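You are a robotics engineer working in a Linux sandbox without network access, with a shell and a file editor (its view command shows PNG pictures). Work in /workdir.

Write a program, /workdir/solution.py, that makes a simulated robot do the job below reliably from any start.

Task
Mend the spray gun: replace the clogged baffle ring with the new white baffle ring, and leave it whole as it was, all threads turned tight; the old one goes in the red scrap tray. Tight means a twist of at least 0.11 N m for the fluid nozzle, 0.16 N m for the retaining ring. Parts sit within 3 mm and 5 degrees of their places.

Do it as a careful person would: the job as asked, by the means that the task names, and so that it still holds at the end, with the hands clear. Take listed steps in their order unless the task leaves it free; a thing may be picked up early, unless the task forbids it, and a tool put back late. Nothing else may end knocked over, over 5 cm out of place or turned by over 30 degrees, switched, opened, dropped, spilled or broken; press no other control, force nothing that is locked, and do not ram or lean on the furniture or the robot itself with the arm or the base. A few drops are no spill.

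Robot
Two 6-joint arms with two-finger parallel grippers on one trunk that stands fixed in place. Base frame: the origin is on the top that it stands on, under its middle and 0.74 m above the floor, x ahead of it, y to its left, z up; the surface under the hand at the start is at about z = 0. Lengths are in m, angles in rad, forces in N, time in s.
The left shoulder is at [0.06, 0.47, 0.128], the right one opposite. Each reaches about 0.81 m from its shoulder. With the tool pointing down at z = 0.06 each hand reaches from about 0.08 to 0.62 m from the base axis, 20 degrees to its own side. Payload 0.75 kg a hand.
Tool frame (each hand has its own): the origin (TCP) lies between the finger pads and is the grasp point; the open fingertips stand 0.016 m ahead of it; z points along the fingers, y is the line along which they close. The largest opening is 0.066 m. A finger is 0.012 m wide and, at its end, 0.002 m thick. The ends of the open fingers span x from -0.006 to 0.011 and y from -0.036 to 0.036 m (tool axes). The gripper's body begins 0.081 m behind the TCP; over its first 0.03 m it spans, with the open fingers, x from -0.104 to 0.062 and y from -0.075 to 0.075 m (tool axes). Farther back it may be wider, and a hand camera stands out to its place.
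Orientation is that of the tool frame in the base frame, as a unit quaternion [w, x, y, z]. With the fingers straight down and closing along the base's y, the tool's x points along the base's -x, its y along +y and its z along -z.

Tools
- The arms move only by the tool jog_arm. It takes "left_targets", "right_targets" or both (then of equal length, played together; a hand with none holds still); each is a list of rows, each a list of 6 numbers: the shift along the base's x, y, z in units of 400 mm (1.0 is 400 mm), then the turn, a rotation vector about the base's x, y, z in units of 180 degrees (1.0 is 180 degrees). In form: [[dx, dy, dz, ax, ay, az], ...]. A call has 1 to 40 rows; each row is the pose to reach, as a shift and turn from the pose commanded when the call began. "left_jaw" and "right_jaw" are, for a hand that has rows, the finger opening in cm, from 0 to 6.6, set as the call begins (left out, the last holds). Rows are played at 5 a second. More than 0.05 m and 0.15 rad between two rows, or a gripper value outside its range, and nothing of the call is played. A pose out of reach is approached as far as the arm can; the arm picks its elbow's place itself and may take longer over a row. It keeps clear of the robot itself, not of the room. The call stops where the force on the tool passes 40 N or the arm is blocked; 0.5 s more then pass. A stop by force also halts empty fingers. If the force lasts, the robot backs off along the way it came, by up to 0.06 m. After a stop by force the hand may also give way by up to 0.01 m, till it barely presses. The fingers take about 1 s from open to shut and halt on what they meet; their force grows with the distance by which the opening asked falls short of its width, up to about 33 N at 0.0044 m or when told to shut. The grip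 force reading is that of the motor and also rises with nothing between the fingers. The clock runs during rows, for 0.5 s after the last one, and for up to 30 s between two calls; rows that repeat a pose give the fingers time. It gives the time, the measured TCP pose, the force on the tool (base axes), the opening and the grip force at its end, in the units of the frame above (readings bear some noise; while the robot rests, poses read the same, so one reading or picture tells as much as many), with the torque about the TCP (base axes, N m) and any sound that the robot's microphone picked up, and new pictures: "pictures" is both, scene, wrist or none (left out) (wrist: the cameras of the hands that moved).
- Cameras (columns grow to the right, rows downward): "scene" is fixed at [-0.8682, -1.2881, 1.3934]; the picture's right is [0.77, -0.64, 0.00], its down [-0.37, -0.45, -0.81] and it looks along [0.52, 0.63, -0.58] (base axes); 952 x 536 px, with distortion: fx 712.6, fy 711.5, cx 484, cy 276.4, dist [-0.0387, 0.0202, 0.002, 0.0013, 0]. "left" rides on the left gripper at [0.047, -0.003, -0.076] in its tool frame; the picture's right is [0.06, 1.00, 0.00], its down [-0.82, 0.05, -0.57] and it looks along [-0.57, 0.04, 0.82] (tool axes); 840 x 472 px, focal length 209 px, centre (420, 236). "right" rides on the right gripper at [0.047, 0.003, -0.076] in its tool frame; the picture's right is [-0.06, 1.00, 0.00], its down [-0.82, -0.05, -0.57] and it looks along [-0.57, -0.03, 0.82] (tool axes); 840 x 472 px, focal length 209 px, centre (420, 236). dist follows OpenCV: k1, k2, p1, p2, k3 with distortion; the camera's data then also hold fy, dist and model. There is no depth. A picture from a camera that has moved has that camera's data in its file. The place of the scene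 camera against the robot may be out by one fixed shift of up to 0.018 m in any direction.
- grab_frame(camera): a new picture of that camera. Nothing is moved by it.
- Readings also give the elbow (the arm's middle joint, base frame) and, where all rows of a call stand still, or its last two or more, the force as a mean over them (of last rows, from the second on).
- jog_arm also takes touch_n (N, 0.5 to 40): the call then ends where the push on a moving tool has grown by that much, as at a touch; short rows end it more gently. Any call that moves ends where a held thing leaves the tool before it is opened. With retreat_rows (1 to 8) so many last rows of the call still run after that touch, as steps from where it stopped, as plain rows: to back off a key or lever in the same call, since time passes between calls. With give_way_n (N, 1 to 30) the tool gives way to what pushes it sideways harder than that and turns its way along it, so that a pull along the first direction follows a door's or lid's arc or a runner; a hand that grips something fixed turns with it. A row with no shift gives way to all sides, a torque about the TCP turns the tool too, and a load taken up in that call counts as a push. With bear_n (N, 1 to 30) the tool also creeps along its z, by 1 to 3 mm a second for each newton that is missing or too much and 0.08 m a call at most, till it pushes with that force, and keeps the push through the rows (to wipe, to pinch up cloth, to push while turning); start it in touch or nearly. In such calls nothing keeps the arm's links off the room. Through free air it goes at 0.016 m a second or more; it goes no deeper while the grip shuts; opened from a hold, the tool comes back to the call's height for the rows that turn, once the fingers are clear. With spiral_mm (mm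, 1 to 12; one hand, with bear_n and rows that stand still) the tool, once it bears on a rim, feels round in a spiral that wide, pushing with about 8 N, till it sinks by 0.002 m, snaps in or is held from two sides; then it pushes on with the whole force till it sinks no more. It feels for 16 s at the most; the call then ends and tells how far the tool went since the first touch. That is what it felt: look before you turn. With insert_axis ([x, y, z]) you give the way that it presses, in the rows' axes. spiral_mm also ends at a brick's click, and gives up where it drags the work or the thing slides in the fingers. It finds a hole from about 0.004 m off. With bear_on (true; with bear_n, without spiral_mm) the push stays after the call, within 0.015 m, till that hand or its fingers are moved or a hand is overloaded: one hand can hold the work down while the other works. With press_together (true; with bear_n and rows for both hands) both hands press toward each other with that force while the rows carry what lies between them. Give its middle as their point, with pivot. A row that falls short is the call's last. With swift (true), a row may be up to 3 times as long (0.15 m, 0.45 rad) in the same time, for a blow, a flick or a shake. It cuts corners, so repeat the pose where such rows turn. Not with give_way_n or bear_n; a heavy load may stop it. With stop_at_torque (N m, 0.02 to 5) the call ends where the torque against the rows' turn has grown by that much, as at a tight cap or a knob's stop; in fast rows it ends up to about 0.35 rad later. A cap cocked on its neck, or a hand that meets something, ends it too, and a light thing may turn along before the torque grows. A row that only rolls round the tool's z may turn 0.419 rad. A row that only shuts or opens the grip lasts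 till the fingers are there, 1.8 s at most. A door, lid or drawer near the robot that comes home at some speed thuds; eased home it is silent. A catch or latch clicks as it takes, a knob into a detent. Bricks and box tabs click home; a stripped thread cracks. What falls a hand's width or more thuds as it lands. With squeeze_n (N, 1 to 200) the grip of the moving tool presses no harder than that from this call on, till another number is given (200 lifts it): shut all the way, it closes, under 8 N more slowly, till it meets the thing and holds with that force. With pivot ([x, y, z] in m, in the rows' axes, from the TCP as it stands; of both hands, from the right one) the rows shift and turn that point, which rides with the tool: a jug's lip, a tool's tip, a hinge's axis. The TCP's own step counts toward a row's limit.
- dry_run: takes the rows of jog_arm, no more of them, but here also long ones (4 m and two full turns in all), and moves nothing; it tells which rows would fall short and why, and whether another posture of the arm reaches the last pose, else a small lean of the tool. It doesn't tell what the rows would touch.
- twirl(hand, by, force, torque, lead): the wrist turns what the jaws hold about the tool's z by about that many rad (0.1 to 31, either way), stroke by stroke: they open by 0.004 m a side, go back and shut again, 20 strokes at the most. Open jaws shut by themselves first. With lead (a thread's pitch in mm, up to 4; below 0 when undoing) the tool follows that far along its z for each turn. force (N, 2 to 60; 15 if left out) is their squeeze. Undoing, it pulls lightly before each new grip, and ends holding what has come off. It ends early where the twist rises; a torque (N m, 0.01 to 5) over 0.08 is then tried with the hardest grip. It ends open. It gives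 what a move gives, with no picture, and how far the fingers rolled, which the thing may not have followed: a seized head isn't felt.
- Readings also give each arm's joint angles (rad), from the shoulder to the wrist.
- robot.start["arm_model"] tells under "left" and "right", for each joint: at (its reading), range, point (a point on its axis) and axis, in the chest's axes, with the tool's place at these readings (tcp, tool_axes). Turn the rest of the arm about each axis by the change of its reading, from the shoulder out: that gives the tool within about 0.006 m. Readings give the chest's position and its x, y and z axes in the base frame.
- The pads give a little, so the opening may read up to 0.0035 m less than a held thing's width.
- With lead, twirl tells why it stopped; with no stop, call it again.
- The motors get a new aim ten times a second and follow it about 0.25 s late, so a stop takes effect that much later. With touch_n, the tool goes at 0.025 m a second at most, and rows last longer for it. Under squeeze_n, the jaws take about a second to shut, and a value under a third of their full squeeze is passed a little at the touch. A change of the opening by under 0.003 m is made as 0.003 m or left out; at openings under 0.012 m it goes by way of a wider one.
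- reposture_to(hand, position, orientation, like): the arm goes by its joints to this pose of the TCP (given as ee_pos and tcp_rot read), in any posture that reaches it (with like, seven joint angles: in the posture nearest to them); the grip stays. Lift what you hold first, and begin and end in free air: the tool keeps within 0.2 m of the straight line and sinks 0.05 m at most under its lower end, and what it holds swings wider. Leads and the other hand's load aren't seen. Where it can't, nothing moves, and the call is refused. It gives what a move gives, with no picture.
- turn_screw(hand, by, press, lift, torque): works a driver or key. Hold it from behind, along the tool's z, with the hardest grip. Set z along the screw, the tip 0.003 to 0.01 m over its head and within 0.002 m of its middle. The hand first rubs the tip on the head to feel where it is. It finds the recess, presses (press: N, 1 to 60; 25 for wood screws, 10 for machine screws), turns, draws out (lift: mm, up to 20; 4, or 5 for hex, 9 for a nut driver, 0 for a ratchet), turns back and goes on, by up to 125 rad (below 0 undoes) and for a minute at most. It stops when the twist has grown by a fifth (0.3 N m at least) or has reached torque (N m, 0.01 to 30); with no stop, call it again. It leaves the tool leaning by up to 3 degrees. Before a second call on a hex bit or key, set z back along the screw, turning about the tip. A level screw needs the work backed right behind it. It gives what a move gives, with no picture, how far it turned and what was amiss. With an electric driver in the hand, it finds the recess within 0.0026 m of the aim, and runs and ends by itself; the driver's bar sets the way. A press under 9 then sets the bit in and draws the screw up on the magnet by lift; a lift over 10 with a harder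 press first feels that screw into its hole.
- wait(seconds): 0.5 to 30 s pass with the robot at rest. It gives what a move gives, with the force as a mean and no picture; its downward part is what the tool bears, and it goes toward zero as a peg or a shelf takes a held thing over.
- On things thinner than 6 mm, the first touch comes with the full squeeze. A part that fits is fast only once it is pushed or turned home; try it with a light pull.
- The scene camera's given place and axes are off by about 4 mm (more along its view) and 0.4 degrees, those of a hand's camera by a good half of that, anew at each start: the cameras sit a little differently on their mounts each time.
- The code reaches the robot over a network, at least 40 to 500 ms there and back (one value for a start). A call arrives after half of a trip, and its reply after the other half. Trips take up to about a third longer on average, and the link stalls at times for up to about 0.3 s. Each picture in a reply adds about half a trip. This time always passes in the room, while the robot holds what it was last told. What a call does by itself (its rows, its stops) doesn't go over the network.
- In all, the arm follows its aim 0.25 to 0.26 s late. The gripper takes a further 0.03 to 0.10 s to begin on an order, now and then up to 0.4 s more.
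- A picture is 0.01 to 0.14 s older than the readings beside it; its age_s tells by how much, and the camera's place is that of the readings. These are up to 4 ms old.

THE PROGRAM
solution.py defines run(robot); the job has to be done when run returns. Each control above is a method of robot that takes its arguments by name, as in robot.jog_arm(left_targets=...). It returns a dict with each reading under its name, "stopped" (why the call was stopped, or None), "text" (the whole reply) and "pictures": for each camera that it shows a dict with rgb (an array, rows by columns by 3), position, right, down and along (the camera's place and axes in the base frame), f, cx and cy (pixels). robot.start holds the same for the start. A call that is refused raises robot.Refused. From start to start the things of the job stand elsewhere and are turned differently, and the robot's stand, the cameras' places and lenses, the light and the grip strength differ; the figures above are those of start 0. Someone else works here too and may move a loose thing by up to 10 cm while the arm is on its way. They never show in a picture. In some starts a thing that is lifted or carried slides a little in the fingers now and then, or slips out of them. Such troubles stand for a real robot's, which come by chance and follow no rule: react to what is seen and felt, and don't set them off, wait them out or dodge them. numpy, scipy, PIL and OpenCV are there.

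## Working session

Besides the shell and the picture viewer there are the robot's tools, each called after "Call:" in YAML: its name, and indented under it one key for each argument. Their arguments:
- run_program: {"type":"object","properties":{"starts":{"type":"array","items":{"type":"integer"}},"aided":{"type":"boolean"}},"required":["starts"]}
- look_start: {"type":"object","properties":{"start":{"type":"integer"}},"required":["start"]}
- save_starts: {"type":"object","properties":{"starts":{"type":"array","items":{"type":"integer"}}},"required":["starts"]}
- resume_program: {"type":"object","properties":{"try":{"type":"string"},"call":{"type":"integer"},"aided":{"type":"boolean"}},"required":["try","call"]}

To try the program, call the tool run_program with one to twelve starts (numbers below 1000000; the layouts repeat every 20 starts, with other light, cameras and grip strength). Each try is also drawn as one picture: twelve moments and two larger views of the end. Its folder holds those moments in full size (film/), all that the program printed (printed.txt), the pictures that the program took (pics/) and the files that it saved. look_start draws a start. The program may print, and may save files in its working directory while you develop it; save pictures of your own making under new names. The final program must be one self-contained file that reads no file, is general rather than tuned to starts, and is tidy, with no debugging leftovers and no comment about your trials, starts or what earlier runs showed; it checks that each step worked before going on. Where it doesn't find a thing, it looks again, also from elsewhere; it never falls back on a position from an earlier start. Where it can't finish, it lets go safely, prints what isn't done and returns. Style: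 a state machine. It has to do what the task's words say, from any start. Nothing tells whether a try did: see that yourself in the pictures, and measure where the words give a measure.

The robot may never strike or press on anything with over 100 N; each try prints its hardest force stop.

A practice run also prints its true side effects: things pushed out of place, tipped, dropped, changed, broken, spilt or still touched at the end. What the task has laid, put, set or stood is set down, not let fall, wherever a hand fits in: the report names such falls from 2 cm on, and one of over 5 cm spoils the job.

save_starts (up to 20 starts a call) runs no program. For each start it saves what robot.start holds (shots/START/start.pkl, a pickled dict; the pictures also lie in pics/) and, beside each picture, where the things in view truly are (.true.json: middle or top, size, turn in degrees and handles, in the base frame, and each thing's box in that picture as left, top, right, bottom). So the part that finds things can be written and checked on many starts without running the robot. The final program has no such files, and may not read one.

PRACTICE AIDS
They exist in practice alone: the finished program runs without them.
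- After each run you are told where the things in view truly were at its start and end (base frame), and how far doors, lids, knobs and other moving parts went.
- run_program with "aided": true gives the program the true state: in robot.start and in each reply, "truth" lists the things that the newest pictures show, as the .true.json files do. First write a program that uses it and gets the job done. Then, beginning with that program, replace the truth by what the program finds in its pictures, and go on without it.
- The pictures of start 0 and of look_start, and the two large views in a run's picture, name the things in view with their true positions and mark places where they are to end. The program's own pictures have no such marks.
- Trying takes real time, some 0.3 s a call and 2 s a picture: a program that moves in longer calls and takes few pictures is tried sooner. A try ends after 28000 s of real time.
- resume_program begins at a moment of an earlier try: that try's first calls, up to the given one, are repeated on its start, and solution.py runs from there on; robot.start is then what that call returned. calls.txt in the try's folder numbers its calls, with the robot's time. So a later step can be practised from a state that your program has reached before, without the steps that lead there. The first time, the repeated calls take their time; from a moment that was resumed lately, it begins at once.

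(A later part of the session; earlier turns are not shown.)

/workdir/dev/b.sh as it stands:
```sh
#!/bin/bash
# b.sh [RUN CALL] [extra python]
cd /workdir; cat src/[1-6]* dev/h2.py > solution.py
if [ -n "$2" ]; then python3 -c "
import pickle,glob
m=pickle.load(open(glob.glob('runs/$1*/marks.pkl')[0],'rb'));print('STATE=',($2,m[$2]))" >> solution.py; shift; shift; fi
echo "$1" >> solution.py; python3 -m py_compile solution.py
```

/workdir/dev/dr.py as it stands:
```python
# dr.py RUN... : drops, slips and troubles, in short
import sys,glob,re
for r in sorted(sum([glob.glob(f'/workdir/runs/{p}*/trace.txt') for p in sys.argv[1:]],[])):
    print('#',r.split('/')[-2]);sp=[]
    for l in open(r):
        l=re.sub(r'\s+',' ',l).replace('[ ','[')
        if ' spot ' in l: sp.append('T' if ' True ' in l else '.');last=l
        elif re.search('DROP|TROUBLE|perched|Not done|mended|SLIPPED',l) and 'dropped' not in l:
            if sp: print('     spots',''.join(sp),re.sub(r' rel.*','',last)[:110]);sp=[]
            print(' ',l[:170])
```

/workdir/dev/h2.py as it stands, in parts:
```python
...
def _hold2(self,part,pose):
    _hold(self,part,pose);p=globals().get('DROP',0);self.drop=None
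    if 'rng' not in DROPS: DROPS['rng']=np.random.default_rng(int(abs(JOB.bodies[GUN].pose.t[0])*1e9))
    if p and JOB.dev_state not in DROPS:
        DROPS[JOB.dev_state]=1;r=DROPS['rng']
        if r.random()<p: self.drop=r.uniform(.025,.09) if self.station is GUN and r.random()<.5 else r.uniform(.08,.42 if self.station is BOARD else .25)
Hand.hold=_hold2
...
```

```bash
cd /workdir; sed -i 's/r.uniform(.025,.09) if self.station is GUN and r.random()<.5 else r.uniform(.08,.42 if self.station is BOARD else .25)/r.uniform(.008,.07) if self.station is GUN and r.random()<.5 else r.uniform(.03,.52 if self.station is BOARD else .25)/' dev/h2.py; grep -c 'uniform(.008' dev/h2.py; rm -rf src_060; cp -r src src_060; dev/b.sh 'TROUBLES=16;DROP=0.4'
```

```text
1
```

Call:
run_program:
  starts: [4001,4004,4007,4009,4011,4014,4015,4018]
  aided: true

```text
start 4001: the program ran to its end; ended at 1801 s after 1078 calls; force stops 0; side effects: none; picture: runs/061_start4001/film.png
truly, at the start (base frame, m): spray gun vice middle [0.201, 0.044, 0.083], turned -73.0 degrees; white baffle ring middle [0.169, -0.203, 0.019], turned -58.0 degrees; brass air cap middle [0.223, -0.007, 0.173], turned -73.0 degrees; fluid nozzle middle [0.223, -0.007, 0.167], turned -73.0 degrees; retaining ring middle [0.223, -0.007, 0.149], turned -73.0 degrees; red scrap tray inside top [0.134, 0.256, 0.004], turned -113.0 degrees; spray gun leaflet middle [0.419, -0.069, 0.133], turned -91.0 degrees; gun parts board middle [0.192, -0.277, 0.011], turned -58.0 degrees; red scrap tray middle [0.134, 0.256, 0.014], turned -113.0 degrees
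truly, at the end (base frame, m): spray gun vice middle [0.2, 0.043, 0.083], turned -74.0 degrees; brass air cap middle [0.223, -0.007, 0.172], turned -73.0 degrees; retaining ring middle [0.223, -0.008, 0.149], turned 143.0 degrees; clogged baffle ring middle [0.134, 0.256, 0.009], turned -93.0 degrees; red scrap tray inside top [0.134, 0.256, 0.004], turned -113.0 degrees; gun parts board middle [0.192, -0.277, 0.011], turned -58.0 degrees; red scrap tray middle [0.134, 0.256, 0.014], turned -113.0 degrees; spray gun leaflet middle [0.419, -0.069, 0.133], turned -91.0 degrees
 680 TROUBLE fit the cap : dropped
1078 The spray gun is mended.
END clear the hands 1078 cpu 63

start 4004: the program ran to its end; ended at 1875 s after 1145 calls; force stops 0; side effects: none; picture: runs/061_start4004/film.png
truly, at the start (base frame, m): spray gun vice middle [0.19, 0.005, 0.083], turned -85.0 degrees; white baffle ring middle [0.267, -0.162, 0.019], turned -73.0 degrees; brass air cap middle [0.202, -0.05, 0.173], turned -85.0 degrees; fluid nozzle middle [0.202, -0.05, 0.167], turned -85.0 degrees; retaining ring middle [0.202, -0.05, 0.149], turned -85.0 degrees; red scrap tray inside top [0.229, 0.269, 0.004], turned -67.0 degrees; spray gun leaflet middle [0.511, -0.049, 0.133], turned -84.0 degrees; gun parts board middle [0.269, -0.239, 0.011], turned -73.0 degrees; red scrap tray middle [0.229, 0.269, 0.014], turned -67.0 degrees
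truly, at the end (base frame, m): spray gun vice middle [0.19, 0.004, 0.083], turned -85.0 degrees; brass air cap middle [0.201, -0.05, 0.172], turned 94.0 degrees; retaining ring middle [0.201, -0.05, 0.149], turned 149.0 degrees; clogged baffle ring middle [0.23, 0.269, 0.009], turned 122.0 degrees; red scrap tray inside top [0.229, 0.269, 0.004], turned -67.0 degrees; red scrap tray middle [0.229, 0.269, 0.014], turned -67.0 degrees; gun parts board middle [0.269, -0.239, 0.011], turned -73.0 degrees; first print browser page middle [0.313, -0.692, 0.553], turned to -44.0 degrees (shut -55.0, open 55.0); second print browser page middle [0.296, -0.757, 0.553], turned to -36.0 degrees (shut -55.0, open 55.0)
truly, parts that move: first print browser page turns from -55 (shut) to 55 (open) degrees: -44 at the start, -44 to -44 on the way, -44 at the end; second print browser page turns from -55 (shut) to 55 (open) degrees: -36 at the start, -36 to -36 on the way, -36 at the end
 478 TROUBLE fit the new baffle : dropped
1145 The spray gun is mended.
END clear the hands 1145 cpu 110

start 4007: the program ran to its end; ended at 1858 s after 1209 calls; force stops 0; side effects: none; picture: runs/061_start4007/film.png
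truly, at the start (base frame, m): spray gun vice middle [0.175, -0.03, 0.083], turned -126.0 degrees; white baffle ring middle [0.25, -0.2, 0.019], turned -87.0 degrees; brass air cap middle [0.148, -0.079, 0.173], turned -126.0 degrees; retaining ring middle [0.148, -0.079, 0.149], turned -126.0 degrees; red scrap tray inside top [0.172, 0.266, 0.004], turned -116.0 degrees; spray gun leaflet middle [0.458, -0.135, 0.133], turned -86.0 degrees; gun parts board middle [0.233, -0.276, 0.011], turned -87.0 degrees; red scrap tray middle [0.172, 0.266, 0.014], turned -116.0 degrees
truly, at the end (base frame, m): spray gun vice middle [0.174, -0.03, 0.083], turned -126.0 degrees; brass air cap middle [0.148, -0.079, 0.172], turned -125.0 degrees; retaining ring middle [0.148, -0.079, 0.149], turned -91.0 degrees; clogged baffle ring middle [0.171, 0.266, 0.009], turned 66.0 degrees; red scrap tray inside top [0.172, 0.266, 0.004], turned -116.0 degrees; gun parts board middle [0.233, -0.275, 0.011], turned -87.0 degrees; red scrap tray middle [0.172, 0.266, 0.014], turned -116.0 degrees; spray gun leaflet middle [0.458, -0.135, 0.133], turned -86.0 degrees
 594 TROUBLE fit the nozzle : dropped
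1209 The spray gun is mended.
END clear the hands 1209 cpu 111

start 4009: the program ran to its end; ended at 1837 s after 1196 calls; force stops 0; side effects: none; picture: runs/061_start4009/film.png
truly, at the start (base frame, m): spray gun vice middle [0.196, 0.033, 0.083], turned -83.0 degrees; white baffle ring middle [0.27, -0.223, 0.019], turned -99.0 degrees; brass air cap middle [0.21, -0.021, 0.173], turned -83.0 degrees; fluid nozzle middle [0.21, -0.021, 0.167], turned -83.0 degrees; retaining ring middle [0.21, -0.021, 0.149], turned -83.0 degrees; red scrap tray inside top [0.232, 0.271, 0.004], turned -106.0 degrees; spray gun leaflet middle [0.496, -0.059, 0.133], turned -97.0 degrees; red scrap tray middle [0.232, 0.271, 0.014], turned -106.0 degrees; gun parts board middle [0.238, -0.293, 0.011], turned -99.0 degrees
truly, at the end (base frame, m): spray gun vice middle [0.196, 0.032, 0.083], turned -83.0 degrees; brass air cap middle [0.209, -0.022, 0.172], turned -84.0 degrees; retaining ring middle [0.209, -0.022, 0.149], turned -33.0 degrees; clogged baffle ring middle [0.232, 0.27, 0.009], turned 83.0 degrees; red scrap tray inside top [0.232, 0.271, 0.004], turned -106.0 degrees; gun parts board middle [0.239, -0.294, 0.011], turned -99.0 degrees; red scrap tray middle [0.232, 0.271, 0.014], turned -106.0 degrees
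 467 TROUBLE fit the new baffle : dropped
1196 The spray gun is mended.
END clear the hands 1196 cpu 81

start 4011: the program ran to its end; ended at 1668 s after 1118 calls; force stops 0; side effects: none; picture: runs/061_start4011/film.png
truly, at the start (base frame, m): spray gun vice middle [0.264, 0.028, 0.083], turned -89.0 degrees; white baffle ring middle [0.315, -0.162, 0.019], turned -96.0 degrees; brass air cap middle [0.272, -0.027, 0.173], turned -89.0 degrees; fluid nozzle middle [0.272, -0.027, 0.167], turned -89.0 degrees; retaining ring middle [0.272, -0.027, 0.149], turned -89.0 degrees; red scrap tray inside top [0.303, 0.315, 0.004], turned -112.0 degrees; red scrap tray middle [0.303, 0.315, 0.014], turned -112.0 degrees; gun parts board middle [0.288, -0.235, 0.011], turned -96.0 degrees; spray gun leaflet middle [0.529, -0.114, 0.133], turned -103.0 degrees
truly, at the end (base frame, m): spray gun vice middle [0.264, 0.027, 0.083], turned -89.0 degrees; brass air cap middle [0.272, -0.027, 0.172], turned 92.0 degrees; retaining ring middle [0.272, -0.028, 0.149], turned -54.0 degrees; clogged baffle ring middle [0.303, 0.314, 0.009], turned 75.0 degrees; red scrap tray inside top [0.303, 0.315, 0.004], turned -112.0 degrees; red scrap tray middle [0.303, 0.315, 0.014], turned -112.0 degrees; gun parts board middle [0.288, -0.235, 0.011], turned -96.0 degrees; first print browser page middle [0.363, -0.692, 0.553], turned to -44.0 degrees (shut -55.0, open 55.0)
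truly, parts that move: first print browser page turns from -55 (shut) to 55 (open) degrees: -44 at the start, -44 to -44 on the way, -44 at the end
 750 TROUBLE fit the cap : dropped
1118 The spray gun is mended.
END clear the hands 1118 cpu 75

start 4014: the program ran to its end; ended at 5456 s after 1830 calls; force stops 0; side effects: sg worn was dropped, not set down; picture: runs/061_start4014/film.png
truly, at the start (base frame, m): spray gun vice middle [0.229, -0.06, 0.083], turned -53.0 degrees; white baffle ring middle [0.32, -0.22, 0.019], turned -90.0 degrees; brass air cap middle [0.267, -0.1, 0.173], turned -53.0 degrees; fluid nozzle middle [0.267, -0.1, 0.167], turned -53.0 degrees; retaining ring middle [0.267, -0.1, 0.149], turned -53.0 degrees; red scrap tray inside top [0.279, 0.224, 0.004], turned -83.0 degrees; gun parts board middle [0.3, -0.295, 0.011], turned -90.0 degrees; spray gun leaflet middle [0.517, -0.115, 0.133], turned -79.0 degrees; red scrap tray middle [0.279, 0.224, 0.014], turned -83.0 degrees
truly, at the end (base frame, m): spray gun vice middle [0.229, -0.061, 0.083], turned -53.0 degrees; white baffle ring middle [0.32, -0.22, 0.019], turned -90.0 degrees; brass air cap middle [0.285, -0.33, 0.027], turned 6.0 degrees; fluid nozzle middle [0.3, -0.274, 0.022], turned 4.0 degrees; retaining ring middle [0.3, -0.376, 0.02], turned -2.0 degrees; clogged baffle ring middle [0.382, 0.011, 0.005], turned 149.0 degrees; red scrap tray inside top [0.279, 0.224, 0.004], turned -83.0 degrees; gun parts board middle [0.3, -0.295, 0.011], turned -90.0 degrees; red scrap tray middle [0.279, 0.224, 0.014], turned -83.0 degrees; first print browser page middle [0.362, -0.742, 0.553], turned to -44.0 degrees (shut -55.0, open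 55.0)
truly, parts that move: first print browser page turns from -55 (shut) to 55 (open) degrees: -44 at the start, -44 to -44 on the way, -44 at the end
1823 TROUBLE scrap the old baffle : the clogged baffle ring is not where it was
1830 Not done: scrap the old baffle, fit the new baffle, align the new baffle, fit the nozzle, tighten the nozzle, fit the cap, fi
END scrap the old baffle 1830 cpu 1501

start 4015: the program ran to its end; ended at 1737 s after 1062 calls; force stops 0; side effects: none; picture: runs/061_start4015/film.png
truly, at the start (base frame, m): spray gun vice middle [0.265, 0.096, 0.083], turned -142.0 degrees; white baffle ring middle [0.336, -0.159, 0.019], turned -93.0 degrees; brass air cap middle [0.226, 0.057, 0.173], turned -142.0 degrees; fluid nozzle middle [0.226, 0.057, 0.167], turned -142.0 degrees; retaining ring middle [0.226, 0.057, 0.149], turned -142.0 degrees; red scrap tray inside top [0.253, 0.297, 0.004], turned -86.0 degrees; red scrap tray middle [0.253, 0.297, 0.014], turned -86.0 degrees; first print browser page middle [0.363, -0.692, 0.553], turned to -44.0 degrees (shut -55.0, open 55.0); spray gun leaflet middle [0.562, 0.06, 0.133], turned -92.0 degrees; second print browser page middle [0.346, -0.757, 0.553], turned to -36.0 degrees (shut -55.0, open 55.0); gun parts board middle [0.311, -0.232, 0.011], turned -93.0 degrees
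truly, at the end (base frame, m): spray gun vice middle [0.264, 0.098, 0.083], turned -143.0 degrees; brass air cap middle [0.225, 0.059, 0.172], turned -143.0 degrees; retaining ring middle [0.225, 0.059, 0.149], turned -99.0 degrees; clogged baffle ring middle [0.253, 0.296, 0.009], turned -98.0 degrees; red scrap tray inside top [0.253, 0.297, 0.004], turned -86.0 degrees; red scrap tray middle [0.253, 0.297, 0.014], turned -86.0 degrees; gun parts board middle [0.311, -0.232, 0.011], turned -93.0 degrees; first print browser page middle [0.363, -0.692, 0.553], turned to -44.0 degrees (shut -55.0, open 55.0); second print browser page middle [0.346, -0.757, 0.553], turned to -36.0 degrees (shut -55.0, open 55.0)
truly, parts that move: first print browser page turns from -55 (shut) to 55 (open) degrees: -44 at the start, -44 to -44 on the way, -44 at the end; second print browser page turns from -55 (shut) to 55 (open) degrees: -36 at the start, -36 to -36 on the way, -36 at the end
 128 TROUBLE take off the ring : dropped
1062 The spray gun is mended.
END clear the hands 1062 cpu 57

start 4018: the program ran to its end; ended at 1805 s after 1229 calls; force stops 0; side effects: none; picture: runs/061_start4018/film.png
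truly, at the start (base frame, m): spray gun vice middle [0.265, -0.033, 0.083], turned -130.0 degrees; white baffle ring middle [0.279, -0.261, 0.019], turned -102.0 degrees; brass air cap middle [0.235, -0.079, 0.173], turned -130.0 degrees; fluid nozzle middle [0.235, -0.079, 0.167], turned -130.0 degrees; retaining ring middle [0.235, -0.079, 0.149], turned -130.0 degrees; red scrap tray inside top [0.273, 0.189, 0.004], turned -108.0 degrees; gun parts board middle [0.244, -0.33, 0.011], turned -102.0 degrees; spray gun leaflet middle [0.52, -0.009, 0.133], turned -87.0 degrees; red scrap tray middle [0.273, 0.189, 0.014], turned -108.0 degrees
truly, at the end (base frame, m): spray gun vice middle [0.264, -0.033, 0.083], turned -130.0 degrees; brass air cap middle [0.234, -0.08, 0.172], turned -130.0 degrees; retaining ring middle [0.234, -0.08, 0.149], turned -175.0 degrees; clogged baffle ring middle [0.274, 0.19, 0.009], turned -85.0 degrees; red scrap tray inside top [0.273, 0.189, 0.004], turned -108.0 degrees; gun parts board middle [0.244, -0.329, 0.011], turned -102.0 degrees; red scrap tray middle [0.273, 0.189, 0.014], turned -108.0 degrees
 932 TROUBLE fit the ring : dropped
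1229 The spray gun is mended.
END clear the hands 1229 cpu 107
```

```bash
cd /workdir; python3 dev/dr.py 061 | cut -c1-140 | grep -v 'spots TT  ' | head -64
```

```text
# 061_start4001
   263 DROP fluid nozzle [220.5 -32. 232.6] 
   680 DROP air cap [208.7 -301.5 108.2] 
  1078 The spray gun is mended. 
# 061_start4004
   105 DROP retaining ring [213.9 -76.7 235.8] 
   183 DROP air cap [252.9 -186.2 240.2] 
     spots .TTTT  263 r spot air cap True [282.3 -265.6 24. ] t0 a0 true [274. -266.] z8 y-103 t0
   420 TROUBLE fit the new baffle : the white baffle ring is not where it was 
     spots TT.  474 r spot fluid nozzle False [260.7 -218. 15.9] t0 a76 true [262. -220.] z8 y-144 t0
   478 DROP white baffle ring [307.9 -218.5 49. ] 
     spots TTTTT  558 r spot fluid nozzle True [260.3 -219.2 16. ] t0 a0 true [262. -220.] z8 y-144 t0
  1145 The spray gun is mended. 
# 061_start4007
   154 DROP air cap [211.6 -239.6 238.7] 
     spots ..TTTT  240 r spot air cap True [227.1 -293.5 24. ] t0 a0 true [226. -296.] z8 y134 t0
   364 DROP clogged baffle ring [140.9 -86.8 230.4] 
   435 DROP white baffle ring [178.2 -98.5 240. ] 
   485 TROUBLE fit the new baffle : row 3 (right hand): the held thing left the tool; the commanded pose is no 
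   594 DROP fluid nozzle [209.9 -213. 240.3] 
  1209 The spray gun is mended. 
# 061_start4009
   158 DROP air cap [216.1 -60.7 237.3] 
   304 DROP fluid nozzle [222.3 -113.2 236.5] 
     spots TTTTT  390 r spot fluid nozzle True [235.8 -266.2 16. ] t0 a0 true [237. -266.] z8 y124 t0
   467 DROP white baffle ring [274.4 -225.6 140.7] 
  1196 The spray gun is mended. 
# 061_start4011
   400 DROP white baffle ring [321.8 -168.3 209.8] 
   750 DROP air cap [285.2 -160.8 242.7] 
  1118 The spray gun is mended. 
# 061_start4014
   290 DROP clogged baffle ring [266. -54.5 236.6] 
   330 TROUBLE scrap the old baffle : the fingers did not shut on the clogged baffle ring 
   368 TROUBLE scrap the old baffle : the fingers did not shut on the clogged baffle ring 
     spots ......  411 l spot clogged baffle ring False [267.3 -100.8 151.5] t0 a43 true [373. 9.] z0 y145 t0
   425 perched clogged baffle ring False [268.1 -101.3 145.7] t165 a-141 true [373. 9.] z0 y145 t0 8s 
     spots ....T.............T.TT...T.TT  576 r spot clogged baffle ring True [362.1 12.6 16.5] t90 a33 true [373. 9.] z0 y145 t0
   599 TROUBLE scrap the old baffle : the fingers did not shut on the clogged baffle ring 
     spots ......  644 l spot clogged baffle ring False [356.9 -6.1 16.5] t90 a38 true [382. 11.] z0 y149 t0
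   658 perched clogged baffle ring False [267.7 -99.3 146.7] t34 a-90 true [382. 11.] z0 y149 t0 7s 
     spots ....T..............TTTT.......TT  823 r spot clogged baffle ring True [318.8 -213.6 12.2] t0 a0 true [382. 11.] z0 y149 t0
   830 TROUBLE scrap the old baffle : the clogged baffle ring is not where it was 
     spots ......  873 l spot clogged baffle ring False [295.1 -234.6 12.2] t0 a0 true [382. 11.] z0 y149 t0
   887 perched clogged baffle ring False [267.2 -102.4 145.7] t165 a167 true [382. 11.] z0 y149 t0 9s 
     spots ..T.................T..T.......T.....T.........T.T.. 1152 r spot clogged baffle ring False [295.1 -234.6 12.2] t0 a0
  1166 perched clogged baffle ring True [278.8 -101. 145.7] t168 a58 true [382. 11.] z0 y149 t0 9s 
  1166 TROUBLE scrap the old baffle : the clogged baffle ring is nowhere to be seen 
  1203 TROUBLE scrap the old baffle : the fingers did not shut on the clogged baffle ring 
     spots ...... 1247 l spot clogged baffle ring False [266.4 -101.3 150. ] t0 a84 true [382. 11.] z0 y149 t0
  1262 perched clogged baffle ring False [267.5 -101.2 145.7] t34 a-90 true [382. 11.] z0 y149 t0 8s 
     spots ....................T..T.T...T..T....T..TTTT.TTT 1518 r spot clogged baffle ring True [232.7 -69.1 26. ] t90 a29 true [382. 11.] 
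  1518 TROUBLE scrap the old baffle : there is no way to take the clogged baffle ring 
     spots ...... 1563 l spot clogged baffle ring False [232.7 -69.1 26. ] t90 a29 true [382. 11.] z0 y149 t0
  1578 perched clogged baffle ring False [269.6 -103.1 148.7] t34 a-25 true [382. 11.] z0 y149 t0 10s 
     spots ....................T..T....T.T..T..T...TTTT 1814 r spot clogged baffle ring True [214.2 22.6 16.5] t90 a-131
  1823 TROUBLE scrap the old baffle : the clogged baffle ring is not where it was 
  1830 Not done: scrap the old baffle, fit the new baffle, align the new baffle, fit the nozzle, tighten the nozzle, fit the cap, fit the ri
# 061_start4015
   128 DROP retaining ring [236.2 28.9 228.5] 
  1062 The spray gun is mended. 
# 061_start4018
   103 DROP retaining ring [232. -75.1 166.6] 
   417 DROP white baffle ring [236.2 -78.9 174.1] 
```

```bash
cd /workdir; ls; wc -l src/*; ls runs | tail -20
```

```text
__pycache__
dev
good_041.py
pics
runs
shots
solution.py
src
src_031
src_037
src_040
src_041
src_046
src_057
src_060
start0
v
   328 src/10_geometry.py
   246 src/20_vision.py
   119 src/30_models.py
   191 src/40_arm.py
   107 src/45_eye.py
   558 src/50_shop.py
   511 src/60_job.py
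  2060 total
058_start3003
058_start3004
058_start3005
058_start3006
058_start3007
058_start3012
058_start3013
058_start3015
058_start3017
058_start3018
059_start3006
060_start3006
061_start4001
061_start4004
061_start4007
061_start4009
061_start4011
061_start4014
061_start4015
061_start4018
```

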